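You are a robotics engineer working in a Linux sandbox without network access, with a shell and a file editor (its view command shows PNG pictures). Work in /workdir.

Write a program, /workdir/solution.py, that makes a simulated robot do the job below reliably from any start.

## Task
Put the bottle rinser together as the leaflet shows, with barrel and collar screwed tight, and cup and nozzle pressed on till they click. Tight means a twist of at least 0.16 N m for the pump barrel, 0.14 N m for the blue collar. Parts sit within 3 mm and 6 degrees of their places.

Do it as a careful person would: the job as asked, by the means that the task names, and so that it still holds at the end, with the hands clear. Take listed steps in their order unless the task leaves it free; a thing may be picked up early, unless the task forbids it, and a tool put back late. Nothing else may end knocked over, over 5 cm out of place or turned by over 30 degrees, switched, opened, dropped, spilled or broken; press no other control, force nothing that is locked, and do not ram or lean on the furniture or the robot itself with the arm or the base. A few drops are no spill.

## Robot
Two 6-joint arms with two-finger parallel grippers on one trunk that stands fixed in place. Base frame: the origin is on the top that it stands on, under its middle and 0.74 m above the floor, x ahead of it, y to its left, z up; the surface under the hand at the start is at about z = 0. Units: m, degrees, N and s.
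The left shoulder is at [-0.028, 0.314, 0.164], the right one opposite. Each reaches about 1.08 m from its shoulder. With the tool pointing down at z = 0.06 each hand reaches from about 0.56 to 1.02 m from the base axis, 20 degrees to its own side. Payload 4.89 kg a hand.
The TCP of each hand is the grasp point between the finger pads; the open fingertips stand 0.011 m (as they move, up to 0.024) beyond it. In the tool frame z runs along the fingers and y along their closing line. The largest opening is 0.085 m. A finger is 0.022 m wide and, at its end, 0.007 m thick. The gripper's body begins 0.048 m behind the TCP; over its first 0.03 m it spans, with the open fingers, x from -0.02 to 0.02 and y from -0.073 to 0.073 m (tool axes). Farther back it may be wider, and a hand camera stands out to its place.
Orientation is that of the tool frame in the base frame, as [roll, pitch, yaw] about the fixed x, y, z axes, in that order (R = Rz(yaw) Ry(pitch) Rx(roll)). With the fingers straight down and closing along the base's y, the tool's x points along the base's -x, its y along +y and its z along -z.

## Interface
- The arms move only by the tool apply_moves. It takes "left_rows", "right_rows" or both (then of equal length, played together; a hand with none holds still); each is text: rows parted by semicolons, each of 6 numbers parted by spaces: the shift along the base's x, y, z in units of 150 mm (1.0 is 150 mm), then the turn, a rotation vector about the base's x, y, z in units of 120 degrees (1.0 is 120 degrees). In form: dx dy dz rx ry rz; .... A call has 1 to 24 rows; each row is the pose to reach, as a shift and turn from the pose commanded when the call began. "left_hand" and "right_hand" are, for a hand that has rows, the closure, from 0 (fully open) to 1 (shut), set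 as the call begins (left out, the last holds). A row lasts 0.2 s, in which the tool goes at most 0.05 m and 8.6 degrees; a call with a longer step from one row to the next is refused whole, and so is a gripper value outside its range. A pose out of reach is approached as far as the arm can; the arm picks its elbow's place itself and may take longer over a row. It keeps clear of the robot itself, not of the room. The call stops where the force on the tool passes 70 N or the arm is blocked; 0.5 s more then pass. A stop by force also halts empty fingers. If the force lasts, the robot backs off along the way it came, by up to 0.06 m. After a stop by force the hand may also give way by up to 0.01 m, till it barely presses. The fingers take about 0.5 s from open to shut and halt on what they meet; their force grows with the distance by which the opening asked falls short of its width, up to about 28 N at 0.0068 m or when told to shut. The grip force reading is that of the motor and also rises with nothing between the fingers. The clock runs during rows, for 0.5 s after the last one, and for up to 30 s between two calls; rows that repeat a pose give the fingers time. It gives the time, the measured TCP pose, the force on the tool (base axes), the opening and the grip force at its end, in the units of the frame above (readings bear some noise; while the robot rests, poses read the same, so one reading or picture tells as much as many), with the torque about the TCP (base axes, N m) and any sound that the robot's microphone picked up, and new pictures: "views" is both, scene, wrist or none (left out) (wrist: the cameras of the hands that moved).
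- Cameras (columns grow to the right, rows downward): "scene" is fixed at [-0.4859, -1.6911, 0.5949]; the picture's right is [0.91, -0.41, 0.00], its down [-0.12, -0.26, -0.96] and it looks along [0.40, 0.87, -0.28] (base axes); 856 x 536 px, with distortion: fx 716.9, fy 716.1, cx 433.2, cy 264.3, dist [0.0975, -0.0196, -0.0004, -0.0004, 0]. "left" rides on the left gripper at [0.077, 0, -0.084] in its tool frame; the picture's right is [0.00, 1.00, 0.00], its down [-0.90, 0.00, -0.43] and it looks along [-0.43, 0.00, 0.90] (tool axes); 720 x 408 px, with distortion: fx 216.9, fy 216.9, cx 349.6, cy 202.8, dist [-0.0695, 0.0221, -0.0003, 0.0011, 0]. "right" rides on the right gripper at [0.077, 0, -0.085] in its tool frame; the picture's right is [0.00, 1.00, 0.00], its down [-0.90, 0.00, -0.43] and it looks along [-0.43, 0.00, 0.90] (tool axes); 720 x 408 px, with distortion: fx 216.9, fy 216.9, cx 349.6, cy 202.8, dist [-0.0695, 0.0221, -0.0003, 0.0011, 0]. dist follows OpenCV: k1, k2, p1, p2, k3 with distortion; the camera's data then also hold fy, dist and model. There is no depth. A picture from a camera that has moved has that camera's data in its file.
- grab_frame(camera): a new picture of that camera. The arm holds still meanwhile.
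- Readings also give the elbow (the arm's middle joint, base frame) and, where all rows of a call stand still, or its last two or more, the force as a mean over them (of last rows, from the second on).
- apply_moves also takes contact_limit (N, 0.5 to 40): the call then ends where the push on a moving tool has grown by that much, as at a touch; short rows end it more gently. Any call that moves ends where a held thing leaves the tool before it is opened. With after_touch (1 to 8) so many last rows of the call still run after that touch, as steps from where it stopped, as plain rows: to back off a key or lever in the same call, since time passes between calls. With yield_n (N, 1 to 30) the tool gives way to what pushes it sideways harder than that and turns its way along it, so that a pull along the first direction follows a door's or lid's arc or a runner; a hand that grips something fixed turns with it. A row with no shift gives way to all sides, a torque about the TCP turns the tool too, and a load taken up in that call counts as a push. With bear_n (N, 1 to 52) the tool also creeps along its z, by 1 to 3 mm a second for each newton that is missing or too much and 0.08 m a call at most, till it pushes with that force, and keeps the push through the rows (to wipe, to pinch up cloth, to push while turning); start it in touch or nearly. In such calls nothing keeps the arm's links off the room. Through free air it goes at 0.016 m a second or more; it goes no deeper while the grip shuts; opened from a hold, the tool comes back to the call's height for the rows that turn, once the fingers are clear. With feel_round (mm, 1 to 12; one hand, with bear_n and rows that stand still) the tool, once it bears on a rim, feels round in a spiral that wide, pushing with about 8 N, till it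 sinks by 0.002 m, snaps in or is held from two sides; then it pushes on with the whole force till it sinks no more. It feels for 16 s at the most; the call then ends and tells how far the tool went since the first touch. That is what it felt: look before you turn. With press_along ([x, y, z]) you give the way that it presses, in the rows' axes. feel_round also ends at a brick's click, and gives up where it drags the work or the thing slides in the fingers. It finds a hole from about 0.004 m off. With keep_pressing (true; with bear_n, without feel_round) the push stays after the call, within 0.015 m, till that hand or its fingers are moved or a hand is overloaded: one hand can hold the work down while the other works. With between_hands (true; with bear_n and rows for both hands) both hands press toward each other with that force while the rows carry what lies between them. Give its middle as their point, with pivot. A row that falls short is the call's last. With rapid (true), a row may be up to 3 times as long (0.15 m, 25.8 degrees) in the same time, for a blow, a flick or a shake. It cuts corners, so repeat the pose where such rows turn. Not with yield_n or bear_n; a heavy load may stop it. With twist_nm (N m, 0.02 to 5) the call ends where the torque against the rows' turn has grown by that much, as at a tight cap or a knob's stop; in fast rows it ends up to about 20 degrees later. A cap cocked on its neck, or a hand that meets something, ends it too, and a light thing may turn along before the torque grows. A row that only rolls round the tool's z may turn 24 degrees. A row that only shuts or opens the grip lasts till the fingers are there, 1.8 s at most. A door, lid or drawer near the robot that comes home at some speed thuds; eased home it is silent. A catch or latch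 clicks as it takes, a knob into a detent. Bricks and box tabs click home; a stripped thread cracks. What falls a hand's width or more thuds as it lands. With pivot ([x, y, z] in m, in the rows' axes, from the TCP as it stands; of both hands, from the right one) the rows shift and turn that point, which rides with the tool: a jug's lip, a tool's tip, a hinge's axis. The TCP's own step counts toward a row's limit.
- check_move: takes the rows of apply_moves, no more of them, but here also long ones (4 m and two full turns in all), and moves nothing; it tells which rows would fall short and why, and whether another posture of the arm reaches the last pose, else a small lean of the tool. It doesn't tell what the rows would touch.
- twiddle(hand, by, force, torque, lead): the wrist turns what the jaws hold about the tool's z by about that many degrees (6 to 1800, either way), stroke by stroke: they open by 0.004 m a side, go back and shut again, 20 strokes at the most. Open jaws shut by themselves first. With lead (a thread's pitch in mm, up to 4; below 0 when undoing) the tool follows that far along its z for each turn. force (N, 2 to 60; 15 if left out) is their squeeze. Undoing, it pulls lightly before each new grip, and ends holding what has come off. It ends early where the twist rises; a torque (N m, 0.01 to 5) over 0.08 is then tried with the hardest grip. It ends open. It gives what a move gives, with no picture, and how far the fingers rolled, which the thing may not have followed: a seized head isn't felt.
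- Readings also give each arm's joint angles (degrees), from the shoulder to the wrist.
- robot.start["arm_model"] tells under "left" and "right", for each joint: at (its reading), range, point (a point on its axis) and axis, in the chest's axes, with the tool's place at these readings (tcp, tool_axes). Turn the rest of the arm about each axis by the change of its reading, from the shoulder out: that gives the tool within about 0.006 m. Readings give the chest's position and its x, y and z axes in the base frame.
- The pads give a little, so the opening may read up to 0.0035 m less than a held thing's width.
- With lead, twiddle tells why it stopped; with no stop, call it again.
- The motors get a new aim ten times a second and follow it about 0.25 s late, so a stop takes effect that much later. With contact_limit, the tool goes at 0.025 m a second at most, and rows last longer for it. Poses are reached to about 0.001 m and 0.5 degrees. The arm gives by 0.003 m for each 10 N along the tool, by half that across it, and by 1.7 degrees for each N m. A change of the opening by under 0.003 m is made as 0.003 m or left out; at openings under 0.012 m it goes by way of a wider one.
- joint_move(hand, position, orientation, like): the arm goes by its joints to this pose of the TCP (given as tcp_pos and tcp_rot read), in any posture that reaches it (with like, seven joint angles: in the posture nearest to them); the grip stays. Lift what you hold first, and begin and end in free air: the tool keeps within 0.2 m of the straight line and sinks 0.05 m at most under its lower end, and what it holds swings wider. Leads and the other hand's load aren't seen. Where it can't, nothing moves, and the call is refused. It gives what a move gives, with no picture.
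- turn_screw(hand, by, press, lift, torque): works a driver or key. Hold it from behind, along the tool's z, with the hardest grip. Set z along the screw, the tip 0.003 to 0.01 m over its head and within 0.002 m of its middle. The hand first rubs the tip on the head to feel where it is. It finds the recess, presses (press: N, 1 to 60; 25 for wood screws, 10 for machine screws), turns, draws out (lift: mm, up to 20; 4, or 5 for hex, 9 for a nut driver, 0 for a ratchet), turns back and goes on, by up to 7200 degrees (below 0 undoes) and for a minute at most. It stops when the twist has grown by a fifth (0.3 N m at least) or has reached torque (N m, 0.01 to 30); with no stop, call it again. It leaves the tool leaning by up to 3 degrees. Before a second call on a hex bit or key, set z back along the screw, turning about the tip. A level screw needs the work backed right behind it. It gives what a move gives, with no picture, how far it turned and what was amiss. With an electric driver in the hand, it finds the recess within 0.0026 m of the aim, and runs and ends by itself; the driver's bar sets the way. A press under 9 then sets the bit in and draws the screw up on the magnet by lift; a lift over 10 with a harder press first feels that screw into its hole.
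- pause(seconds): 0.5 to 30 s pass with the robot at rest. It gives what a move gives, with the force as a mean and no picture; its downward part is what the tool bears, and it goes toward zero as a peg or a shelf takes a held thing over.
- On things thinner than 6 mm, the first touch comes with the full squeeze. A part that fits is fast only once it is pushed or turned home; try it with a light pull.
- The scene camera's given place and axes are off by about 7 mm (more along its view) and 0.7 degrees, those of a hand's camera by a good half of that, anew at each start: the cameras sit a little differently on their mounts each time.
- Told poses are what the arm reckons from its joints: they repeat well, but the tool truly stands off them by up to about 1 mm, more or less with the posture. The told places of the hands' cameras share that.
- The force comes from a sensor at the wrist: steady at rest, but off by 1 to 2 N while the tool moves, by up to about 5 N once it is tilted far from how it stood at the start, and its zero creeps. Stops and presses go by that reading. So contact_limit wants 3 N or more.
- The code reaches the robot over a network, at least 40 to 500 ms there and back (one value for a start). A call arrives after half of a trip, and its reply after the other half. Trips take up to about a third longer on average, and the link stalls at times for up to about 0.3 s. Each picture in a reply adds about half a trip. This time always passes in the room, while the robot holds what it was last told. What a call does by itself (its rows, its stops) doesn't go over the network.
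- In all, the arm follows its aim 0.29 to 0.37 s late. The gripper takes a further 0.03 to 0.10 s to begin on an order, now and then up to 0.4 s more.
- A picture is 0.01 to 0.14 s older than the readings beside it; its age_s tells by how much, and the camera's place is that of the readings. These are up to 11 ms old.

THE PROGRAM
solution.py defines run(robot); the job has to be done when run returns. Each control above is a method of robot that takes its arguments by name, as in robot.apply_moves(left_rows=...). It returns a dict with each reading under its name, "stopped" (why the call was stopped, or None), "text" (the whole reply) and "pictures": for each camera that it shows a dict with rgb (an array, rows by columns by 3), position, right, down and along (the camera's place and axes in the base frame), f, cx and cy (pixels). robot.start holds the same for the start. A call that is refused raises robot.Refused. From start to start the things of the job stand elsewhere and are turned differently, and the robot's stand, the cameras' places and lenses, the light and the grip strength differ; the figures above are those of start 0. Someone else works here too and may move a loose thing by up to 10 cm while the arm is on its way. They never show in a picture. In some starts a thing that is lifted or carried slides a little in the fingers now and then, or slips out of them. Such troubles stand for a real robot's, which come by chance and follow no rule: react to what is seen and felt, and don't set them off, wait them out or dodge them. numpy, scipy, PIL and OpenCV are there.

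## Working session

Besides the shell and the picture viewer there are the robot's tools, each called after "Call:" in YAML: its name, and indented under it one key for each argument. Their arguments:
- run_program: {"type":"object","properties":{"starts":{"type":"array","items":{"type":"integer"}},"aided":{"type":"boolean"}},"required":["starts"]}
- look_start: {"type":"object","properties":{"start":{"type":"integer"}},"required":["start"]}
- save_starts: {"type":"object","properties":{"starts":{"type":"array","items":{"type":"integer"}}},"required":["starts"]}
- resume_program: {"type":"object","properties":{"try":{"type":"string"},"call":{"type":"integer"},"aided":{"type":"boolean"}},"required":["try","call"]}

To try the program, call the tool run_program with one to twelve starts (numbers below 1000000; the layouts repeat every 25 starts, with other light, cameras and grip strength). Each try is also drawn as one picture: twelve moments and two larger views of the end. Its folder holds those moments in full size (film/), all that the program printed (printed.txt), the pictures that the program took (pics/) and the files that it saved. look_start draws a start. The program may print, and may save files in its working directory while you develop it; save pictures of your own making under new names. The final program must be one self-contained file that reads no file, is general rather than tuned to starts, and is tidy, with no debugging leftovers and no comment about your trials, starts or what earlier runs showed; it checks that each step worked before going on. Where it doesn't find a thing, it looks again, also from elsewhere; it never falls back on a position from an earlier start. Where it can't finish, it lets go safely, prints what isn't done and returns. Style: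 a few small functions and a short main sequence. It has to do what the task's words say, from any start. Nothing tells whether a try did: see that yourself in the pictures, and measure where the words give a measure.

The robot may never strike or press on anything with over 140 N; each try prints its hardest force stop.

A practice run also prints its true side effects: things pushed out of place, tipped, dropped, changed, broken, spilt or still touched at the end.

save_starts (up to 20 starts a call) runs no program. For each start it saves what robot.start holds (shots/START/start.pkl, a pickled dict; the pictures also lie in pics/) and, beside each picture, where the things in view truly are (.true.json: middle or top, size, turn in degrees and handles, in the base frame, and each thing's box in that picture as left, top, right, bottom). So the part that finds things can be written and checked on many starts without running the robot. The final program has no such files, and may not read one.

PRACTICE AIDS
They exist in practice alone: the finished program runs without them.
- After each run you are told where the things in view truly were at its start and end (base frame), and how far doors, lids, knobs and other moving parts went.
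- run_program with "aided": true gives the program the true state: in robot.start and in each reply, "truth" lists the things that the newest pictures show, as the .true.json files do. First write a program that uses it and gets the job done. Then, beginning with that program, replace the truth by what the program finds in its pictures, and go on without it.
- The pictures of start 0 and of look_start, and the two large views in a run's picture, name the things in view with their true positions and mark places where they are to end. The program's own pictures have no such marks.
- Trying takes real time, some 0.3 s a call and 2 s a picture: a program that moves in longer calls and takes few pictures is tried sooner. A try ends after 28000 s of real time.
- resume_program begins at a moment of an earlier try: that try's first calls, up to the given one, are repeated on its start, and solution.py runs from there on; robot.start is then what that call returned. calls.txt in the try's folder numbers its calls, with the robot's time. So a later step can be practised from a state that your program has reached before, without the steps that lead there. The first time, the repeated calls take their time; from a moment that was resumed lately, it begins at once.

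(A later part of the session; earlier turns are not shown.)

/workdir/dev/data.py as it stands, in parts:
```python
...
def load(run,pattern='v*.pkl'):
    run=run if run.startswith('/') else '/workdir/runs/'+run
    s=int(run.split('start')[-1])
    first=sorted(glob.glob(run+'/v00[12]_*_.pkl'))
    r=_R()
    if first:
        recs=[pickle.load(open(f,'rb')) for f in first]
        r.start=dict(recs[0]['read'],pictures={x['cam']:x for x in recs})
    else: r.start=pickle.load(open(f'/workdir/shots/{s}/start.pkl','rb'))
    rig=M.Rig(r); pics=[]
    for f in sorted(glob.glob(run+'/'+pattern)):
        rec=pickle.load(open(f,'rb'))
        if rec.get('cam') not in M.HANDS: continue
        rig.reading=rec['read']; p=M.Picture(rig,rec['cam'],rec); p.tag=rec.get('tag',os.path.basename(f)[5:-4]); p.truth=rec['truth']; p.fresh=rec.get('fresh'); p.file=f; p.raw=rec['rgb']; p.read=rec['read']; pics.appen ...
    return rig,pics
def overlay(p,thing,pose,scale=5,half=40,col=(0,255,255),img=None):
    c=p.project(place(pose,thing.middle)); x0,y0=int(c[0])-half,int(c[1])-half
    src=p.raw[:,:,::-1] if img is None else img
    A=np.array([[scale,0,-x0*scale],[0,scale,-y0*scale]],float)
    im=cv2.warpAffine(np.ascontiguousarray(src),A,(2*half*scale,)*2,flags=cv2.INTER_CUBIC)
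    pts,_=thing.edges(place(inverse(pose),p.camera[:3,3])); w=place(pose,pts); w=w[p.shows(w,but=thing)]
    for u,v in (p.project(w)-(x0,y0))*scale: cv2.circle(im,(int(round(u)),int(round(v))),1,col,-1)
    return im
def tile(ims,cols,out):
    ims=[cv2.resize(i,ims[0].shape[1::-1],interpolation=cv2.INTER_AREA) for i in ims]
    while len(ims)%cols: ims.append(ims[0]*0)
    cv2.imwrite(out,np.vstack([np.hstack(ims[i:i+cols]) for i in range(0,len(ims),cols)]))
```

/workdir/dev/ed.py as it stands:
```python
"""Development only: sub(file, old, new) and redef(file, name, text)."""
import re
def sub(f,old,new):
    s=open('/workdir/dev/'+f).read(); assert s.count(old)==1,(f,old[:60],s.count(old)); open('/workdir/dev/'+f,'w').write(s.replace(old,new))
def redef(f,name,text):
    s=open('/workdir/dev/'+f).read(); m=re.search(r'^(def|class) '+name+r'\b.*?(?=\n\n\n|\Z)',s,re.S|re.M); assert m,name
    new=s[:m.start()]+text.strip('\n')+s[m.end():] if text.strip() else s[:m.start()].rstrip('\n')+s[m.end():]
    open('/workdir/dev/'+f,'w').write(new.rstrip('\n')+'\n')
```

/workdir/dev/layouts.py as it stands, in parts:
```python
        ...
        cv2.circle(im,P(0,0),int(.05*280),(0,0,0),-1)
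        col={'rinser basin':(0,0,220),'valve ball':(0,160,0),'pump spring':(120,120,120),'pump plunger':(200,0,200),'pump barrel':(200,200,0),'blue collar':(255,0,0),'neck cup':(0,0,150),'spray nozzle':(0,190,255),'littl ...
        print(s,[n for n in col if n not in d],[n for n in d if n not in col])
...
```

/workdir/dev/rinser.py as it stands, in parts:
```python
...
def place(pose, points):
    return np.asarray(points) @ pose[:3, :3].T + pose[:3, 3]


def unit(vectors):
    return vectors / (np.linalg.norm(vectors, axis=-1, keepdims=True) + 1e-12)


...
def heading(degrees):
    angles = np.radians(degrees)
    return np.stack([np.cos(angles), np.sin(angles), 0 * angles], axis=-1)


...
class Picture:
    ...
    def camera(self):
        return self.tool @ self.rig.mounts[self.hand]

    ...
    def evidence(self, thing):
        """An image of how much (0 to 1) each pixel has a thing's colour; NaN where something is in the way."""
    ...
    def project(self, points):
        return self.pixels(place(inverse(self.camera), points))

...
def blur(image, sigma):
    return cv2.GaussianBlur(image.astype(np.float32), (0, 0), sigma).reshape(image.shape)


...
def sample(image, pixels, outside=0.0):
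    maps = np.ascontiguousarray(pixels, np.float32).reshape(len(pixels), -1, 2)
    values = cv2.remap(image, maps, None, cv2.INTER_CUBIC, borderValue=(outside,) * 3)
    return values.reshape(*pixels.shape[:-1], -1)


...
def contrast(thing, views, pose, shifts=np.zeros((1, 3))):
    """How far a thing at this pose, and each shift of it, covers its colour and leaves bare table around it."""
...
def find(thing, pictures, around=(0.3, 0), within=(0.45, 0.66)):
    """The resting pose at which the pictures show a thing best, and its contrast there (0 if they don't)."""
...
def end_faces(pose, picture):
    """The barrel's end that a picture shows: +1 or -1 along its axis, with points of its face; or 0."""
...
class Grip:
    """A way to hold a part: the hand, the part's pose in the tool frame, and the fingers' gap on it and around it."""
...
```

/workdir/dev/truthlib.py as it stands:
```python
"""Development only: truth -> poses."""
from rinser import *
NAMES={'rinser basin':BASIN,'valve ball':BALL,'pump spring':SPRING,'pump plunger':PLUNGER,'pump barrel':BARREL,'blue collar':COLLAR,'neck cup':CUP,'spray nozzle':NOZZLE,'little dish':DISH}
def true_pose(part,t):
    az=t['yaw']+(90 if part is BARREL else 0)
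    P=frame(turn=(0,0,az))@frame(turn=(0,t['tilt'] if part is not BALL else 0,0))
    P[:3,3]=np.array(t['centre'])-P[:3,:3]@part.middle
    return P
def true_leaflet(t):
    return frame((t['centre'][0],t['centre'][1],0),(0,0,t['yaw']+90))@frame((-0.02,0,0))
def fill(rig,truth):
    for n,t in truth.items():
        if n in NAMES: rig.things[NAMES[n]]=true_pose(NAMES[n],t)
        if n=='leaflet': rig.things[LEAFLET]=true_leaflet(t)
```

```bash
cd /workdir/runs; for s in 60 62; do echo == $s; grep -v '^      \[v' 014_start$s/log.txt | cut -c1-230 | tail -42 | grep -v "^  File\|^    [a-z~^]"; done
```

```text
== 60
      #74 t=199.4 l {'contact_limit': 5} pos=[0.2296, -0.1055, 0.0291] rot=[-179.7, 33.1, -99.0] F=[0.6, -0.7, 1.0] T=[-0.01, 0.07, 0.06] w=0.0383  
      #76 t=201.8 l {'left_hand': 1.0} pos=[0.2284, -0.1061, 0.0291] rot=[-179.7, 33.1, -99.0] F=[0.7, -0.6, 0.8] T=[-0.01, 0.09, 0.05] w=0.0139  
      #84 t=218.3 l {'contact_limit': 3} pos=[0.3683, -0.077, 0.0435] rot=[-179.7, -61.2, 100.0] F=[0.9, -1.2, 2.6] T=[-0.12, 0.0, 0.11] w=0.0139  stopped in row 9 (left hand): the force on the tool changed by as much as was asked
set down nozzle [-0.7 -0.3  1.1]
      #85 t=219.5 l {'left_hand': 0.694} pos=[0.3683, -0.077, 0.0434] rot=[-179.7, -61.2, 100.0] F=[1.1, -1.1, 1.7] T=[-0.16, 0.01, 0.13] w=0.0264  
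move nozzle left ['left', 'right'] slant 0 0.038 None
move cup left ['left', 'right'] slant 0 0.074 None
move collar left ['left', 'right'] slant 0 0.069 None
move plunger left ['left', 'right'] slant 0 0.036 None
move spring left ['left', 'right'] slant 0 0.048 None
move ball left ['left', 'right'] slant 0 0.04 None
review ball 0.012 0.76 [-0.3  0.4  0. ] 0
review dish 0.012 0.2 [ 2.3  2.  -0. ] 0
review dish 0.13 0.2 [2.3 2.  0. ] 0
review barrel 0.012 0.56 [0.5 0.1 0. ] 90
face -1 0.062
move barrel left ['left', 'right'] slant 45 0.058 (array([0.4  , 0.365, 0.   ]), 0)
      #91 t=237.5 l {'left_hand': 0.318} pos=[0.4557, 0.3578, 0.0836] rot=[179.9, -45.1, -164.9] F=[-0.2, -1.1, 0.8] T=[0.23, -0.08, -0.08] w=0.0584  
review ball 0.012 0.75 [-0.1 -0.2  0. ] 0
review dish 0.012 0.16 [-20.1   2.4   0. ] 0
review dish 0.13 0.17 [0.2 2.  0. ] 0
review barrel 0.012 0.76 [-13.8  -3.5   0. ] 90
face -1 0.183
      #97 t=252.6 l {'contact_limit': 5} pos=[0.3876, 0.3397, 0.0273] rot=[-179.6, -45.3, -165.6] F=[0.6, -0.8, 0.5] T=[0.19, 0.03, -0.08] w=0.0584  
      #99 t=255.0 l {'left_hand': 1.0} pos=[0.3877, 0.3399, 0.0264] rot=[179.8, -45.0, -165.2] F=[0.5, -0.9, 0.9] T=[0.2, 0.02, -0.08] w=0.034  
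      #106 t=269.8 l {'contact_limit': 3} pos=[0.4017, 0.3564, 0.0651] rot=[-179.7, 44.9, -79.6] F=[0.7, -1.2, 0.8] T=[0.01, 0.05, 0.07] w=0.034  
set down barrel [ 0.   0.4 -2.8]
      #107 t=271.0 l {'left_hand': 0.459} pos=[0.4018, 0.3564, 0.0651] rot=[179.3, 44.8, -80.3] F=[0.7, -1.1, 1.0] T=[-0.03, 0.04, 0.06] w=0.0455  
move barrel left ['left', 'right'] slant 0 0.058 None
move barrel left ['left', 'right'] slant 0 0.058 None
      #110 t=279.2 l {'left_hand': 0.318} pos=[0.4004, 0.365, 0.1537] rot=[-179.7, 0.1, -30.1] F=[0.1, 0.0, 0.3] T=[0.01, 0.02, 0.01] w=0.0578  
review ball 0.012 0.84 [0.3 0.1 0. ] 0
review dish 0.012 0.36 [ 1.1  1.5 -0. ] 0
review dish 0.13 0.36 [1.1 1.4 0. ] 0
review barrel 0.012 0.85 [ 0.1 -0.3  0. ] 180
face -1 0.023
face -1 0.034
Trying again: no hand can get at the barrel.
Trying again: no hand can get at the barrel.
Trying again: no hand can get at the barrel.
Trying again: no hand can get at the barrel.
Stopped: no hand can get at the barrel. Not fitted: barrel, ball, spring, plunger, collar, cup, nozzle.
== 62
spot spring 0.64 [0.217 0.115 0.03 ]
spot dish 0.27 [0.31  0.118 0.004]
move nozzle right ['left', 'right'] slant 45 0.038 (array([ 0.435, -0.16 ,  0.   ]), 0)
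      #60 t=161.4 r {'right_hand': 0.553} pos=[0.4703, -0.2156, 0.0839] rot=[-180.0, -45.0, -130.8] F=[0.1, -0.1, 0.6] T=[0.04, 0.0, 0.01] w=0.0384  
review cup 0.012 0.85 [0.4 0.1 0. ] 0
review nozzle 0.012 0.87 [-0.   0.4  0. ] 94
      #66 t=176.7 r {'contact_limit': 5} pos=[0.4329, -0.2572, 0.0269] rot=[-179.6, -44.8, -131.1] F=[0.7, 0.2, 0.5] T=[0.02, 0.08, -0.02] w=0.0384  
      #68 t=179.1 r {'right_hand': 1.0} pos=[0.4339, -0.2574, 0.0278] rot=[179.8, -45.1, -130.2] F=[0.4, -0.1, 0.6] T=[0.03, 0.05, -0.03] w=0.014  
      #75 t=194.9 r {'contact_limit': 3} pos=[0.4512, -0.1466, 0.0443] rot=[-179.4, 49.0, 40.5] F=[0.1, -0.6, 2.1] T=[0.13, -0.04, -0.04] w=0.014  stopped in row 10 (right hand): the force on the tool changed by as much as was ask
set down nozzle [0.  0.2 0.1]
      #76 t=196.1 r {'right_hand': 0.694} pos=[0.4512, -0.1466, 0.0442] rot=[-179.4, 49.0, 40.5] F=[0.0, -0.5, 1.1] T=[0.12, -0.07, -0.01] w=0.0264  
move nozzle right ['left', 'right'] slant 0 0.038 None
move cup right ['left', 'right'] slant 0 0.074 None
move collar right ['left', 'right'] slant 0 0.069 None
move plunger right ['left', 'right'] slant 0 0.036 None
move spring right ['left', 'right'] slant 0 0.048 None
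move ball right ['left', 'right'] slant 0 0.04 None
review ball 0.012 0.68 [-0.3 -0.1 -0. ] 0
review barrel 0.012 0.68 [0.2 0.3 0. ] 90
face -1 0.058
move barrel right ['left', 'right'] slant 33 0.058 (array([ 0.505, -0.055,  0.   ]), 0)
      #81 t=210.2 r {'right_hand': 0.318} pos=[0.5269, 0.0342, 0.095] rot=[179.7, -32.9, -147.9] F=[-0.1, -0.5, 0.5] T=[0.09, -0.04, -0.01] w=0.0584  
review ball 0.012 0.91 [0.5 0.3 0. ] 0
review barrel 0.012 0.85 [-0.   0.1  0. ] 90
      #87 t=225.4 r {'contact_limit': 5} pos=[0.4896, 0.0117, 0.0273] rot=[-179.9, -33.2, -148.4] F=[0.0, -0.2, 0.8] T=[0.07, -0.03, 0.0] w=0.0584  
      #89 t=228.6 r {'right_hand': 1.0} pos=[0.4896, 0.0109, 0.0285] rot=[-179.6, -32.9, -148.8] F=[0.1, -0.1, 0.5] T=[0.05, -0.02, 0.0] w=0.034  
      #96 t=243.9 r {'contact_limit': 3} pos=[0.4947, -0.0509, 0.0655] rot=[179.5, 57.1, 159.0] F=[0.7, 1.1, 2.2] T=[-0.1, 0.21, -0.11] w=0.034  stopped in row 10 (right hand): the force on the tool changed by as much as was asked
set down barrel [ 0.3  0.2 -0.5]
      #97 t=245.1 r {'right_hand': 0.459} pos=[0.4947, -0.0509, 0.0655] rot=[179.5, 57.1, 159.0] F=[0.5, 1.1, 1.5] T=[-0.09, 0.22, -0.13] w=0.0456  
move barrel right ['left', 'right'] slant 0 0.058 None
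move barrel right ['left', 'right'] slant 0 0.058 None
      #100 t=253.1 r {'right_hand': 0.318} pos=[0.5051, -0.0546, 0.1536] rot=[179.9, 0.0, 149.9] F=[-0.5, -0.2, 0.5] T=[0.03, -0.08, 0.0] w=0.0576  
review nozzle 0.012 0.76 [0.4 0.3 0. ] 0
review ball 0.012 0.88 [-0.3  0.1 -0. ] 0
review barrel 0.012 0.86 [ 0.3  0.8 -0. ] 180
face -1 0.01
face -1 0.02
Trying again: no hand can get at the barrel.
Trying again: no hand can get at the barrel.
Trying again: no hand can get at the barrel.
Trying again: no hand can get at the barrel.
Stopped: no hand can get at the barrel. Not fitted: barrel, ball, spring, plunger, collar, cup, nozzle.
```

```bash
cd /workdir/runs; grep -v '^      ' 014_start51/log.txt | cut -c1-130 | awk '{printf "%s | ", $0} END {print ""}' | sed 's/review /r /g; s/  */ /g' | cut -c1-6000
```

```text
spot leaflet 0.39 [ 0.621 -0.35 0.132] | spot basin 0.76 [ 0.386 -0.067 0.026] | calib left 6 [-0.0034 0.0011 0.0022 0.2506 0.2965 0.224 0.0003 0.0011] 0.8791346 | calib right 6 [-1.100e-03 9.000e-04 -5.400e-03 -1.796e-01 1.616e-01 1.791e-01 | 1.000e-04 3.000e-04] 0.8541668 | spot leaflet 0.61 [ 0.609 -0.345 0.132] | spot cup 0.85 [ 0.415 -0.235 0.018] | spot collar 0.83 [ 0.301 -0.352 0.01 ] | spot nozzle 0.69 [ 0.338 -0.471 0.008] | spot ball 0.87 [ 0.185 -0.08 0.008] | spot barrel 0.83 [0.596 0.081 0.017] | spot plunger 0.79 [0.22 0.074 0.041] | spot spring 0.5 [0.522 0.226 0.03 ] | spot dish 0.2 [0.311 0.118 0.004] | move nozzle right ['left', 'right'] slant 33 0.038 (array([0.4 , 0.225, 0. ]), 0) | r collar 0.012 0.87 [0.4 0. 0. ] 0 | r nozzle 0.012 0.76 [0.5 0.7 0. ] 94 | set down nozzle [-0. 0.2 3.5] | move nozzle right ['left', 'right'] slant 0 0.038 None | move cup right ['left', 'right'] slant 0 0.074 None | move collar right ['left', 'right'] slant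 0 0.069 None | move plunger right ['left', 'right'] slant 0 0.036 None | move spring right ['left', 'right'] slant 0 0.048 None | move ball right ['left', 'right'] slant 0 0.04 None | r barrel 0.012 0.7 [-0. 0.5 0. ] 90 | face -1 0.054 | move barrel right ['left', 'right'] slant 33 0.058 (array([0.54 , 0.085, 0. ]), 0) | r barrel 0.012 0.83 [-0.2 0. 0. ] 90 | face -1 0.036 | r barrel 0.012 0.66 [ 0.7 -0. 0. ] 90 | face -1 0.043 | move barrel right ['left', 'right'] slant 33 0.058 (array([0.547, 0.043, 0.017]), 90) | r barrel 0.012 0.8 [-0.6 -0. 0. ] 90 | face -1 0.03 | set down barrel [-0.3 0.4 0.1] | r spring 0.012 -0.25 [-2.2 4.4 0. ] 0 | r spring 0.13 -0.18 [ -7. 65.9 -17. ] 90 | r barrel 0.012 0.72 [-3.7 -0.3 0. ] 90 | face -1 0.055 | move barrel right ['left', 'right'] slant 33 0.058 (array([0.54 , 0.085, 0. ]), 0) | r spring 0.012 0.37 [0.2 1.5 0. ] 0 | r spring 0.13 0.37 [0.2 1.5 0. ] 0 | r barrel 0.012 0.83 [0.3 0.6 0. ] 90 | face -1 0.042 | r barrel 0.012 0.72 [-0. -0.2 0. ] 90 | face -1 0.055 | move barrel right ['left', 'right'] slant 33 0.058 (array([0.54 , 0.085, 0. ]), 0) | r spring 0.012 0.34 [ 0.3 1.4 -0. ] 0 | r spring 0.13 0.34 [0.3 1.3 0. ] 0 | r barrel 0.012 0.83 [0.1 0.2 0. ] 90 | face -1 0.045 | r barrel 0.012 0.71 [-0. -0.1 0. ] 90 | face -1 0.055 | move barrel right ['left', 'right'] slant 33 0.058 (array([0.54 , 0.085, 0. ]), 0) | r spring 0.012 0.39 [0.2 0.1 0. ] 0 | r spring 0.13 0.4 [ 0.2 -0.1 0. ] 0 | r barrel 0.012 0.83 [0. 0.1 0. ] 90 | face -1 0.04 | r barrel 0.012 0.71 [-0.2 -0.3 0. ] 90 | face -1 0.054 | move barrel right ['left', 'right'] slant 33 0.058 (array([0.54 , 0.085, 0. ]), 0) | r spring 0.012 0.36 [0.1 0.2 0. ] 0 | r spring 0.13 0.35 [0.1 0.5 0. ] 0 | r barrel 0.012 0.84 [ 0.1 -0. 0. ] 90 | face -1 0.042 | r barrel 0.012 0.71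 [-0.6 0.3 0. ] 90 | face -1 0.053 | move barrel right ['left', 'right'] slant 33 0.058 (array([0.54 , 0.085, 0. ]), 0) | r spring 0.012 0.31 [-0.2 1.2 0. ] 0 | r spring 0.13 0.31 [-0.2 1.2 -0. ] 0 | r barrel 0.012 0.84 [ 0.3 -0.1 0. ] 90 | face -1 0.038 | r barrel 0.012 0.72 [ 0.1 -0. 0. ] 90 | face -1 0.053 | move barrel right ['left', 'right'] slant 33 0.058 (array([0.54 , 0.085, 0. ]), 0) | r basin 0.012 0.65 [ 0.3 13.7 -0. ] 0 | r spring 0.012 0.33 [-0.1 0. 0. ] 0 | r spring 0.13 0.33 [-0.1 -0.2 0. ] 0 | r barrel 0.012 0.84 [-0.1 -0.3 0. ] 90 | face -1 0.045 | Trying again: the barrel could not be stood ready. | r barrel 0.012 0.71 [0. 0.3 0. ] 90 | face -1 0.056 | move barrel right ['left', 'right'] slant 33 0.058 (array([0.54 , 0.085, 0. ]), 0) | r basin 0.012 0.65 [0.1 0.2 0. ] 0 | r spring 0.012 0.34 [0.3 0.8 0. ] 0 | r spring 0.13 0.33 [0.2 1.2 0. ] 0 | r barrel 0.012 0.84 [0.2 0.1 0. ] 90 | face -1 0.045 | r barrel 0.012 0.72 [-0.1 0.3 0. ] 90 | face -1 0.057 | move barrel right ['left', 'right'] slant 33 0.058 (array([0.54 , 0.085, 0. ]), 0) | r basin 0.012 0.66 [-0.2 1.6 0. ] 0 | r spring 0.012 0.34 [0.1 0.6 0. ] 0 | r spring 0.13 0.34 [ 0.1 0.9 -0. ] 0 | r barrel 0.012 0.84 [ 0. -0.4 0. ] 90 | face -1 0.046 | r barrel 0.012 0.71 [-0.3 -0.2 -0. ] 90 | face -1 0.056 | move barrel right ['left', 'right'] slant 33 0.058 (array([0.54 , 0.085, 0. ]), 0) | r basin 0.012 0.65 [ 0.4 -3.6 0. ] 0 | r spring 0.012 0.35 [ 0.2 -1.1 0. ] 0 | r spring 0.13 0.35 [ 0.2 -1. -0. ] 0 | r barrel 0.012 0.84 [0.4 0.1 0. ] 90 | face -1 0.039 | r barrel 0.012 0.72 [-0.2 0.3 0. ] 90 | face -1 0.052 | move barrel right ['left', 'right'] slant 33 0.058 (array([0.54 , 0.085, 0. ]), 0) | r basin 0.012 0.62 [ 3.8 -5.7 -0. ] 0 | r spring 0.012 0.33 [ 0.6 0.8 -0. ] 0 | r spring 0.13 0.33 [0.6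 0.8 0. ] 0 | r barrel 0.012 0.83 [ 0.4 -0.2 0. ] 90 | face -1 0.047 | r barrel 0.012 0.73 [-0.4 -0.3 0. ] 90 | face -1 0.056 | move barrel right ['left', 'right'] slant 33 0.058 (array([0.54 , 0.085, 0. ]), 0) | r basin 0.012 0.62 [-0.1 -0. 0. ] 0 | r spring 0.012 0.34 [ 0.4 -0.2 0. ] 0 | r spring 0.13 0.34 [ 0.4 -0.2 -0. ] 0 | r barrel 0.012 0.86 [ 0.3 -0.2 0. ] 90 | face -1 0.046 | r barrel 0.012 0.7 [-0.3 0.8 0. ] 90 | face -1 0.053 | move barrel right ['left', 'right'] slant 33 0.058 (array([0.54 , 0.085, 0. ]), 0) | r basin 0.012 0.62 [-0.4 -0.1 0. ] 0 | r spring 0.012 0.36 [-0.2 -0.2 0. ] 0 | r spring 0.13 0.36 [-0.2 -0.1 -0. ] 0 | r barrel 0.012 0.83 [-0.1 -0.5 0. ] 90 | face -1 0.046 | r barrel 0.012 0.71 [0.1 0.5 0. ] 90 | face -1 0.054 | move barrel right ['left', 'right'] slant 33 0.058 (array([0.54 , 0.085, 0. ]), 0) | r basin 0.012 0.63 [ 1.1 -0.3 -0. ] 0 | r spring 0.012 0.37 [0.3 0.2 0. ] 0 | r spring 0.13 0.37 [0.3 0.2 0. ] 0 | r barrel 0.012 0.85 [ 0.4 -0.4 0. ] 90 | face -1 0.045 | r barrel 0.012 0.71 [-0.4 0.3 0. ] 90 | face -1 0.053 | move barrel right ['left', 'right'] slant 33 0.058 (array([0.54 , 0.085, 0. ]), 0) | r basin 0.012 0.62 [-0.9 0.6 0. ] 0 | r spring 0.012 0.33 [0.2 1.2 0. ] 0 | r spring 0.13 0.33 [ 0.2 1.1 -0. ] 0 | r barrel 0.012 0.84 [ 0.3 -0.1 0. ] 90 | face -1 0.047 | Trying again: the barrel could not be stood ready. | r barrel 0.012 0.71 [-0.5 0.5 0. ] 90 | fa
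```

```bash
cd /workdir/dev; export OMP_NUM_THREADS=1; python - <<'EOF'
from ed import *
sub('data.py',"        rig.reading=rec['read']; p=M.Picture","""        st=rec.get('state')
        if st:
            import copy; rig=copy.copy(rig); N={t.name:t for t in M.THINGS}
            rig.things={N[k]:v for k,v in st['things'].items()}; rig.mounts=st['mounts']; rig.fitted=[N[k] for k in st['fitted']]
            rig.held={h:M.Grip(h,N[n],ih,w,w) for h,(n,ih,w) in st['held'].items()}
        rig.reading=rec['read']; p=M.Picture""")
sub('data.py',"p.read=rec['read'];","p.read=rec['read']; p.call=rec.get('call');")
EOF
cat > /tmp/t5.py <<'EOF'
import sys; sys.path.insert(0,'/workdir/dev')
from data import *
ims=[]
for s in (51,54,55,60,62,64):
    rig,pics=load(f'014_start{s}'); n=0
    for p in pics:
        if p.tag!='barrel' or BARREL not in p.rig.things or BARREL in p.rig.fitted or 'pump barrel' not in p.fresh: continue
        P=p.rig.things[BARREL]; side,pts=end_faces(P,p)
        if side and n<4:
            n+=1; t=p.fresh['pump barrel']; T=true_pose(BARREL,t)
            c=p.project(pts[24]); x0,y0=int(c[0])-40,int(c[1])-40
            im=cv2.warpAffine(np.ascontiguousarray(p.raw[:,:,::-1]),np.array([[3,0,-3*x0],[0,3,-3*y0]],float),(240,240),flags=cv2.INTER_CUBIC)
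            im=np.clip((im-im.mean())*2+128,0,255).astype(np.uint8)
            out=P[:3,2]*side
            cv2.putText(im,f"{s} {os.path.basename(p.file)[:4]} dot={out@T[:3,2]:.1f} t{t['tilt']:.0f}",(3,14),0,.45,(0,0,255),1); ims.append(im)
tile(ims,7,'/tmp/o.png')
EOF
python /tmp/t5.py
```

```text
(no output)
```

View /tmp/o.png

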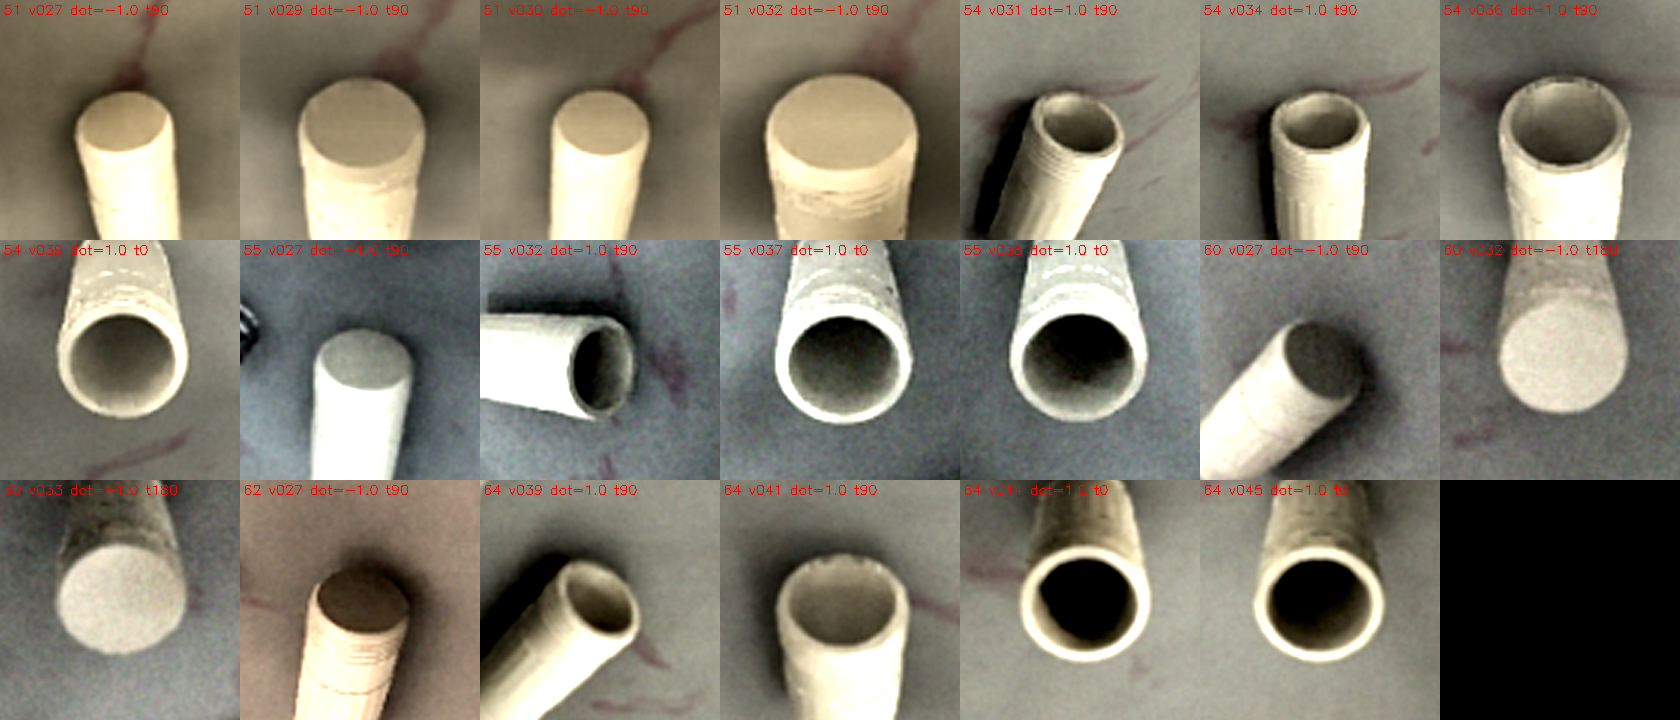

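```bash
cd /workdir/dev; export OMP_NUM_THREADS=1; cat > /tmp/t6.py <<'EOF'
import sys; sys.path.insert(0,'/workdir/dev')
from data import *
rows=[]
for run in sorted(glob.glob('/workdir/runs/01[4-9]_start*')+glob.glob('/workdir/runs/0[2-9]?_start*')):
    rig,pics=load(run,'v0[0-5]*.pkl'); n=0
    for p in pics:
        if BARREL not in p.rig.things or BARREL in p.rig.fitted or 'pump barrel' not in p.fresh: continue
        T=true_pose(BARREL,p.fresh['pump barrel'])
        side,pts=end_faces(T,p)
        if not side or n>7: continue
        d=np.linalg.norm(pts[24]-p.camera[:3,3])
        if d>.3: continue
        P,sc=find(BARREL,[p],place(T,BARREL.middle)[:2],(.012,.012))
        if sc<.45: continue
        s2,pts=end_faces(P,p)
        if not s2: continue
        n+=1; h=BARREL.height*(s2>0); L=blur(np.log(p.rgb.mean(axis=2)+8),.7)
        ring=lambda r: sample(L,p.project(place(P,h*Z+r*MM*heading(np.arange(0,360,10)))))[:,0]
        R=np.array([ring(r) for r in (0,3,6,9,11,12,13,14,15,16)])
        inner=R[:5].ravel(); A=np.vstack([np.c_[r*heading(np.arange(0,360,10))[:,:2],np.ones(36)] for r in (0,3,6,9,11)])
        co=np.linalg.lstsq(A,inner,rcond=None)[0]
        rows.append((side,run[-2:],os.path.basename(p.file)[:4],round(d,2),round(abs(unit(p.camera[:3,3]-pts[24])@P[:3,2]),2),*np.round([inner.std(),(inner-A@co).std(),np.median(np.abs(R[8]-R[5])),np.median(R[8]-R[4]),np.percentile(R[8]-R[4],25),np.median(R[8])-np.percentile(inner,10)],3).tolist()))
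for r in sorted(rows): print(*r)
EOF
python /tmp/t6.py
```

```text
-1 51 v027 0.23 0.69 0.05 0.011 0.122 0.02 -0.114 0.105
-1 51 v029 0.18 0.78 0.032 0.008 0.087 0.023 -0.073 0.055
-1 51 v030 0.23 0.76 0.038 0.01 0.109 -0.01 -0.104 0.058
-1 51 v032 0.15 0.68 0.028 0.017 0.089 0.006 -0.091 0.067
-1 55 v027 0.23 0.68 0.048 0.013 0.129 -0.035 -0.13 0.044
-1 60 v027 0.23 0.7 0.054 0.021 0.184 0.18 0.013 0.253
-1 60 v032 0.17 0.9 0.021 0.009 0.035 -0.039 -0.057 -0.009
-1 60 v033 0.17 0.9 0.033 0.016 0.044 -0.043 -0.138 0.017
-1 62 v027 0.22 0.69 0.053 0.017 0.151 0.154 -0.024 0.227
1 51 v035 0.23 0.7 0.049 0.016 0.103 -0.025 -0.087 0.065
1 51 v037 0.18 0.78 0.039 0.011 0.098 -0.043 -0.106 0.019
1 51 v038 0.23 0.69 0.048 0.013 0.114 -0.068 -0.113 0.016
1 51 v040 0.18 0.78 0.041 0.009 0.105 -0.035 -0.079 0.011
1 54 v034 0.23 0.66 0.23 0.073 0.327 0.309 -0.071 0.55
1 54 v036 0.17 0.78 0.203 0.059 0.395 0.344 0.01 0.627
1 54 v039 0.17 0.9 0.211 0.108 0.55 0.615 0.402 1.131
1 54 v040 0.17 0.9 0.213 0.062 0.699 0.784 0.48 1.122
1 55 v032 0.22 0.71 0.225 0.15 0.442 0.53 0.215 0.952
1 55 v037 0.16 0.89 0.174 0.051 0.589 0.685 0.438 1.062
1 55 v038 0.16 0.89 0.281 0.131 0.583 0.683 0.368 1.266
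1 64 v030 0.23 0.83 0.255 0.068 0.377 0.396 -0.086 0.766
1 64 v039 0.23 0.64 0.187 0.049 0.266 0.284 -0.028 0.529
1 64 v041 0.17 0.79 0.12 0.037 0.356 0.376 0.074 0.471
1 64 v044 0.17 0.89 0.282 0.188 0.794 0.985 0.815 1.632
1 64 v045 0.17 0.89 0.303 0.135 0.842 0.995 0.72 1.593
```

```bash
cd /workdir/dev; export OMP_NUM_THREADS=1; cat > /tmp/t7.py <<'EOF'
import sys; sys.path.insert(0,'/workdir/dev')
from data import *
rig,pics=load('014_start60','v0[02][1289]*.pkl')
ps=[p for p in pics if os.path.basename(p.file)[:4] in('v028','v029')]
P0=ps[0].rig.things[BARREL]
P,sc=find(BARREL,ps,place(P0,BARREL.middle)[:2],(.012,.012)); print(sc,place(P,BARREL.middle),place(P0,BARREL.middle))
views=[(p,p.evidence(BARREL)) for p in ps]; print(contrast(BARREL,views,P0),contrast(BARREL,views,P))
ims=[]
for p,ev in views:
    ims+=[overlay(p,BARREL,P,4,60),overlay(p,BARREL,P0,4,60),overlay(p,BARREL,P0,4,60,img=np.dstack([np.nan_to_num(ev[...,[0,1]],nan=.3),np.isnan(ev[...,0])*.5]).__mul__(255).astype(np.uint8))]
tile(ims,3,'/tmp/o.png')
EOF
python /tmp/t7.py
```

```text
0.7607153759887244 [0.36317326 0.33343768 0.0172    ] [0.37696634 0.33689384 0.0172    ]
[0.8242861] [0.76071538]
```

View /tmp/o.png

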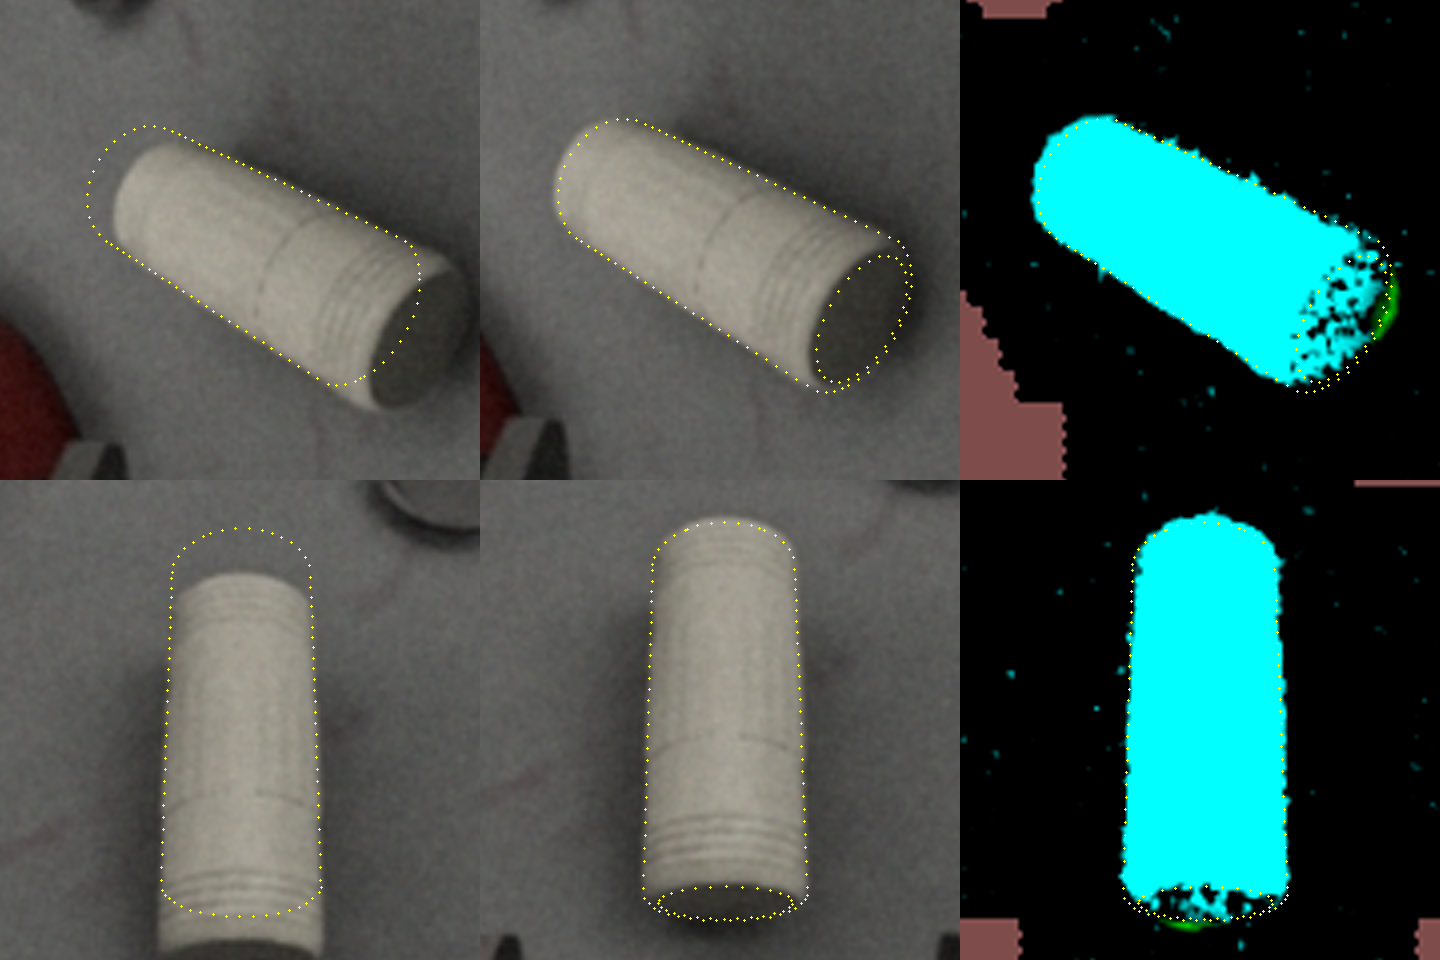

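```bash
cd /workdir/runs; grep -v '^      \[v' 014_start55/log.txt | sed -n '/^move barrel .* None/,$p' | grep -v "^move\|_hand'" | cut -c1-200 | sed 's/stopped in row/STOP/; s/(\(left\|right\) hand)//; s/pos=\[[^]]*, \([^],]*\)\]/z=\1/; s/^ *//' | cut -c1-150 | head -120
```

```text
review cup 0.012 0.7 [-0.  0.  0.] 0
review collar 0.012 0.74 [0.3 0.1 0. ] 0
review barrel 0.012 0.81 [ 1.1 -0.4 -0. ] 180
face -1 0.19
face -1 0.325
#134 t=326.7 l {'contact_limit': 5} z=0.0733 rot=[179.9, 0.0, -135.1] F=[-1.3, 0.5, -0.3] T=[-0.06, -0.2, -0.01] w=0.0581  
review basin 0.012 0.74 [ 1.  -0.1 -0. ] 0
#143 t=341.6 l {'contact_limit': 3.5} z=0.0886 rot=[180.0, 0.2, -59.8] F=[-1.6, 0.4, -0.3] T=[-0.03, -0.25, 0.03] w=0.0333  STOP 7 : the force on the 
lowered barrel True 0.2
#144 t=342.8 l {'bear_n': 12} z=0.0885 rot=[180.0, 0.3, -59.8] F=[-4.3, 3.5, 13.9] T=[0.01, -0.21, 0.01] w=0.0333  
#145 t=347.7 l {'bear_n': 12, 'twist_nm': 0.25} z=0.0872 rot=[-180.0, 0.1, 132.3] F=[-2.8, 2.6, 10.5] T=[0.07, -0.05, 0.05] w=0.0333  
#146 t=352.4 l {'bear_n': 12, 'twist_nm': 0.25} z=0.0862 rot=[180.0, 0.3, -27.7] F=[-3.2, -1.8, 9.9] T=[0.15, -0.33, 0.02] w=0.0333  
stroke barrel 0.02 6.8
#152 t=366.6 l {'bear_n': 12} z=0.0842 rot=[179.6, 0.4, -67.8] F=[-3.8, 3.5, 13.2] T=[0.02, -0.02, -0.02] w=0.034  
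#153 t=371.5 l {'bear_n': 12, 'twist_nm': 0.25} z=0.0828 rot=[179.8, 0.7, 124.5] F=[1.2, 0.0, 10.0] T=[0.01, -0.08, 0.05] w=0.034  
#154 t=376.1 l {'bear_n': 12, 'twist_nm': 0.25} z=0.0815 rot=[179.8, 0.5, -35.8] F=[-4.5, 3.0, 10.7] T=[0.02, -0.19, 0.04] w=0.034  
stroke barrel 0.04 2.1
#160 t=390.9 l {'bear_n': 12} z=0.08 rot=[180.0, 0.4, -68.0] F=[-4.0, 3.4, 13.8] T=[0.03, -0.1, 0.01] w=0.034  
#161 t=395.8 l {'bear_n': 12, 'twist_nm': 0.25} z=0.0787 rot=[180.0, 0.3, 124.2] F=[-2.4, 1.8, 11.3] T=[0.05, -0.18, 0.04] w=0.034  
#162 t=400.5 l {'bear_n': 12, 'twist_nm': 0.25} z=0.0772 rot=[-180.0, 0.2, -35.6] F=[0.3, -1.0, 9.7] T=[0.05, -0.15, 0.04] w=0.034  
stroke barrel 0.04 -2.2
#168 t=415.6 l {'bear_n': 12} z=0.076 rot=[179.8, 0.5, -67.8] F=[-3.2, 2.7, 11.2] T=[0.06, -0.12, -0.01] w=0.034  
#169 t=418.7 l {'bear_n': 12, 'twist_nm': 0.25} z=0.0752 rot=[179.9, 0.5, -158.0] F=[-1.4, -0.3, -0.1] T=[0.01, -0.15, -0.12] w=0.034  STOP 13 : the t
#170 t=420.0 l {'bear_n': 12} z=0.0751 rot=[179.9, 0.5, -157.9] F=[-3.2, 2.5, 11.0] T=[0.07, -0.09, -0.12] w=0.034  
#171 t=421.6 l {'bear_n': 12} z=0.0749 rot=[179.9, 0.5, -162.1] F=[-3.9, 2.4, 11.9] T=[0.02, -0.17, 0.33] w=0.034  
stroke barrel 0.33 -4.5
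review nozzle 0.012 0.83 [-0.3  0.3 -0. ] 0
review plunger 0.012 0.72 [ 0.7  0.3 -0. ] 0
review spring 0.012 0.84 [0.6 0.5 0. ] 0
review ball 0.012 0.88 [-0.3  0.7  0. ] 0
#183 t=445.2 l {'contact_limit': 5} z=0.027 rot=[-179.8, 0.2, -134.8] F=[-1.0, 0.4, -0.2] T=[-0.04, -0.17, 0.01] w=0.0394  
review basin 0.012 0.77 [ 1.  -0.1  0. ] 0
#192 t=458.4 l {'contact_limit': 3.5} z=0.1177 rot=[179.7, 0.0, -171.9] F=[-1.2, 0.3, 0.3] T=[-0.02, -0.17, 0.01] w=0.016  
lowered ball False -0.4
review dish 0.012 0.47 [ 0.2  1.5 -0. ] 0
review spring 0.012 0.79 [-0.2 -0.1 -0. ] 0
#203 t=481.1 l {'contact_limit': 5} z=0.0676 rot=[-179.8, 0.1, -119.8] F=[-1.3, 0.4, 0.1] T=[-0.05, -0.19, 0.01] w=0.0479  
review basin 0.012 0.72 [-0.1  0.2  0. ] 0
#212 t=496.8 l {'contact_limit': 3.5} z=0.1189 rot=[-179.7, 0.2, -172.1] F=[-1.3, 0.7, -0.3] T=[-0.09, -0.18, 0.01] w=0.0235  
lowered spring False 0.2
review plunger 0.012 0.88 [-0.   0.5  0. ] 0
#223 t=519.2 l {'contact_limit': 5} z=0.0576 rot=[-179.8, 0.0, -135.2] F=[-1.1, 0.0, -0.3] T=[0.01, -0.15, 0.03] w=0.0364  
review basin 0.012 0.76 [ 0.2 -0.3 -0. ] 0
#232 t=533.8 l {'contact_limit': 3.5} z=0.129 rot=[179.6, -0.1, -171.7] F=[-1.1, 0.4, 0.3] T=[-0.06, -0.15, 0.02] w=0.0116  STOP 11 : the force on the
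lowered plunger True -0.1
review collar 0.012 0.84 [-1.1  0.3 -0. ] 0
#243 t=556.4 l {'contact_limit': 5} z=0.0331 rot=[179.7, -0.4, -165.1] F=[-1.6, 0.0, -0.6] T=[-0.01, -0.25, 0.01] w=0.0697  
review basin 0.012 0.57 [-0.4  0.1  0. ] 0
#252 t=575.2 l {'contact_limit': 3.5} z=0.1242 rot=[-179.3, 0.2, -59.8] F=[-1.5, 0.1, -0.5] T=[-0.01, -0.19, 0.0] w=0.0452  
#253 t=576.5 l {'contact_limit': 3.5} z=0.1201 rot=[-179.3, 0.2, -59.8] F=[-1.5, 0.4, -3.3] T=[-0.05, -0.21, 0.02] w=0.0452  STOP 3 : the force on the
lowered collar True 1.8
#254 t=577.7 l {'bear_n': 12} z=0.1184 rot=[-179.3, 0.2, -59.8] F=[-4.7, 4.2, 15.6] T=[0.05, -0.1, 0.02] w=0.0452  
#255 t=582.6 l {'bear_n': 12, 'twist_nm': 0.25} z=0.1171 rot=[-179.4, 0.1, 132.0] F=[-2.7, 2.4, 10.3] T=[0.04, -0.11, 0.05] w=0.0452  
#256 t=587.3 l {'bear_n': 12, 'twist_nm': 0.25} z=0.1156 rot=[-179.4, -0.1, -27.8] F=[-2.9, -0.3, 11.3] T=[0.0, -0.15, 0.04] w=0.0452  
stroke collar 0.04 6.3
#262 t=601.7 l {'bear_n': 12} z=0.114 rot=[-179.2, 0.2, -68.0] F=[-3.9, 3.3, 12.5] T=[-0.01, -0.16, 0.04] w=0.0452  
#263 t=606.6 l {'bear_n': 12, 'twist_nm': 0.25} z=0.1126 rot=[-179.1, 0.3, 124.3] F=[-3.5, -2.5, 11.6] T=[-0.2, -0.15, 0.05] w=0.0452  
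#264 t=611.2 l {'bear_n': 12, 'twist_nm': 0.25} z=0.1113 rot=[-179.4, 0.3, -35.7] F=[-3.0, 3.1, 9.9] T=[0.0, -0.11, 0.04] w=0.0452  
stroke collar 0.04 2.0
#270 t=625.9 l {'bear_n': 12} z=0.1099 rot=[-179.3, 0.2, -68.1] F=[-3.4, 3.7, 13.4] T=[-0.03, -0.04, 0.02] w=0.0452  
#271 t=630.8 l {'bear_n': 12, 'twist_nm': 0.25} z=0.1083 rot=[-179.2, 0.4, 124.1] F=[-3.7, -2.8, 14.3] T=[-0.19, -0.1, 0.04] w=0.0452  
#272 t=635.4 l {'bear_n': 12, 'twist_nm': 0.25} z=0.1071 rot=[-179.4, 0.4, -35.9] F=[-3.4, 3.1, 11.3] T=[-0.02, -0.14, 0.04] w=0.0452  
stroke collar 0.04 -2.2
#278 t=650.2 l {'bear_n': 12} z=0.1064 rot=[-179.4, 0.3, -60.1] F=[-3.8, 3.5, 13.0] T=[0.02, -0.1, -0.01] w=0.0445  
#279 t=653.4 l {'bear_n': 12, 'twist_nm': 0.25} z=0.1057 rot=[-179.4, 0.2, -150.7] F=[-1.6, 0.7, -0.5] T=[-0.13, -0.23, -0.11] w=0.0445  STOP 13 : the
#280 t=654.7 l {'bear_n': 12} z=0.1056 rot=[-179.4, 0.2, -150.7] F=[-4.0, 3.9, 13.4] T=[-0.05, -0.1, -0.13] w=0.0445  
#281 t=656.4 l {'bear_n': 12} z=0.1054 rot=[-179.3, 0.2, -154.1] F=[-3.5, -0.3, 12.8] T=[-0.01, -0.09, 0.71] w=0.0445  
stroke collar 0.71 -3.9
review cup 0.012 0.86 [-0.5 -0.5  0. ] 0
#293 t=680.5 l {'contact_limit': 5} z=0.0403 rot=[179.8, 0.1, -164.8] F=[-1.3, 0.3, -0.4] T=[-0.05, -0.17, 0.0] w=0.0748  
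review basin 0.012 0.65 [ 1.5 -1.4 -0. ] 0
#302 t=695.6 l {'contact_limit': 3.5} z=0.1676 rot=[179.8, -0.4, -155.6] F=[-1.7, 1.0, 1.0] T=[-0.11, -0.21, 0.02] w=0.0517  STOP 14 : the force on th
lowered cup True -0.9
#303 t=697.4 l {'bear_n': 12} z=0.1673 rot=[179.9, -0.4, -155.6] F=[-2.3, 2.0, 12.6] T=[-0.05, -0.12, 0.03] w=0.052  
press cup 12 False 0.8
#304 t=699.3 l {'bear_n': 25} z=0.1651 rot=[-179.9, -0.2, -155.6] F=[-2.1, 1.9, 22.5] T=[0.03, -0.16, 0.01] w=0.0517 ['heard: snap'] 
press cup 25 True -1.4
review nozzle 0.012 0.86 [ 0.6 -0.3  0. ] 0
#316 t=722.5 l {'contact_limit': 5} z=0.051 rot=[-180.0, -0.1, -134.9] F=[-1.2, 0.6, 0.2] T=[-0.09, -0.15, 0.03] w=0.0377  
review basin 0.012 0 None None
review basin 0.13 0.64 [-0.2  0.   0. ] 0
#325 t=736.5 l {'contact_limit': 3.5} z=0.2011 rot=[179.8, -0.3, -155.9] F=[-1.2, 0.3, -0.1] T=[-0.03, -0.16, 0.0] w=0.0139  STOP 10 : the force on th
lowered nozzle True 8.0
#326 t=753.8 l {'bear_n': 8, 'feel_round': 4} z=0.1947 rot=[-179.8, -0.3, -157.1] F=[-1.8, 0.3, 7.0] T=[-0.04, -0.14, 0.0] w=0.0139  
#328 t=756.0 l {'contact_limit': 3.5} z=0.1951 rot=[-179.8, -0.3, -156.1] F=[-0.9, 0.4, 0.8] T=[-0.07, -0.13, 0.01] w=0.0139  STOP 3 : the force on th
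lowered nozzle True 2.0
#329 t=757.9 l {'bear_n': 12} z=0.191 rot=[-179.7, -0.3, -156.2] F=[-2.0, 0.1, 10.5] T=[0.03, -0.09, 0.02] w=0.0139 ['heard: snap'] 
press nozzle 12 True -0.1
The rinser is put together.
```

```bash
cd /workdir/runs; for s in 51 54 64; do echo == $s; grep -E "^(lowered|stroke|press|set down|Try|Stop|The)" 014_start$s/log.txt | tr '\n' '|' | cut -c1-1500; echo; done; grep -h "heard" 014*/log.txt | grep -o "heard[^']*" | sort | uniq -c; for s in 51 54 55 60 62 64; do grep -h "^review spring" 014_start$s/log.txt | tail -2; done
```

```text
== 51
set down nozzle [-0.   0.2  3.5]|set down barrel [-0.3  0.4  0.1]|Trying again: the barrel could not be stood ready.|Trying again: the barrel could not be stood ready.|set down barrel [0.1 0.  0.6]|lowered barrel True 0.2|stroke barrel 0.03 6.3|stroke barrel 0.03 2.3|stroke barrel 0.03 -2.7|stroke barrel 0.53 -5.5|lowered ball False 0.1|lowered spring False 0.9|lowered plunger True -0.0|lowered collar True 0.6|stroke collar 0.01 6.5|stroke collar 0.0 3.1|stroke collar 0.0 -1.2|stroke collar 0.44 -4.8|lowered cup False -2.6|press cup 12 False -1.0|press cup 25 True -2.7|lowered nozzle True 7.2|lowered nozzle True 1.7|press nozzle 12 True -0.2|The rinser is put together.|

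== 54
set down nozzle [-0.2 -0.   0.1]|set down collar [ 0.8 -0.  -0.2]|Trying again: the barrel is not where it seemed to be.|set down barrel [-0.3  0.1  1.4]|lowered barrel True 0.3|stroke barrel 0.05 6.6|stroke barrel 0.06 2.8|stroke barrel 0.05 0.2|stroke barrel 0.67 -0.8|lowered ball False -0.1|lowered spring False 0.6|lowered plunger True 0.2|lowered collar True 0.4|stroke collar 0.05 6.5|stroke collar 0.05 3.2|stroke collar 0.04 0.5|stroke collar 0.64 -1.6|lowered cup True -0.6|press cup 12 False 1.1|press cup 25 True -0.2|lowered nozzle True 7.7|lowered nozzle True 2.0|press nozzle 12 False 3.8|press nozzle 25 True -0.2|The rinser is put together.|

== 64
Trying again: the right arm did not arrive: stopped in row 19 (right hand): the held thing left the tool; the commanded pose is now the measured one.|Trying again: the right arm did not arrive: stopped in row 24 (right hand): the held thing left the tool; the commanded pose is now the measured one.|set down nozzle [ 0.3 -0.1  0.3]|set down barrel [-0.2  0.3  1.6]|lowered barrel True 2.0|stroke barrel 0.03 8.2|stroke barrel 0.05 5.7|stroke barrel 0.05 2.5|stroke barrel 0.32 0.6|lowered ball False 0.7|lowered spring False -0.3|lowered plunger True 0.2|lowered collar True 0.3|stroke collar 0.05 6.7|stroke collar 0.04 4.1|stroke collar 0.04 -0.1|stroke collar 0.72 -1.7|lowered cup True -0.4|press cup 12 False 1.3|press cup 25 True -3.4|lowered nozzle True 7.7|lowered nozzle True 2.1|press nozzle 12 False 4.1|press nozzle 25 True -0.1|The rinser is put together.|

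      8 heard: snap
      2 heard: thud
review spring 0.012 0.7 [0.5 1.4 0. ] 0
review spring 0.012 0.54 [-0.2  0.4  0. ] 0
review spring 0.012 0.64 [-0.7  0.5  0. ] 0
review spring 0.012 0.84 [0.6 0.5 0. ] 0
review spring 0.012 0.79 [-0.2 -0.1 -0. ] 0
review spring 0.012 0.79 [-1.   0.8 -0. ] 0
review spring 0.012 0.68 [ 1.4 -0.7  0. ] 0
```

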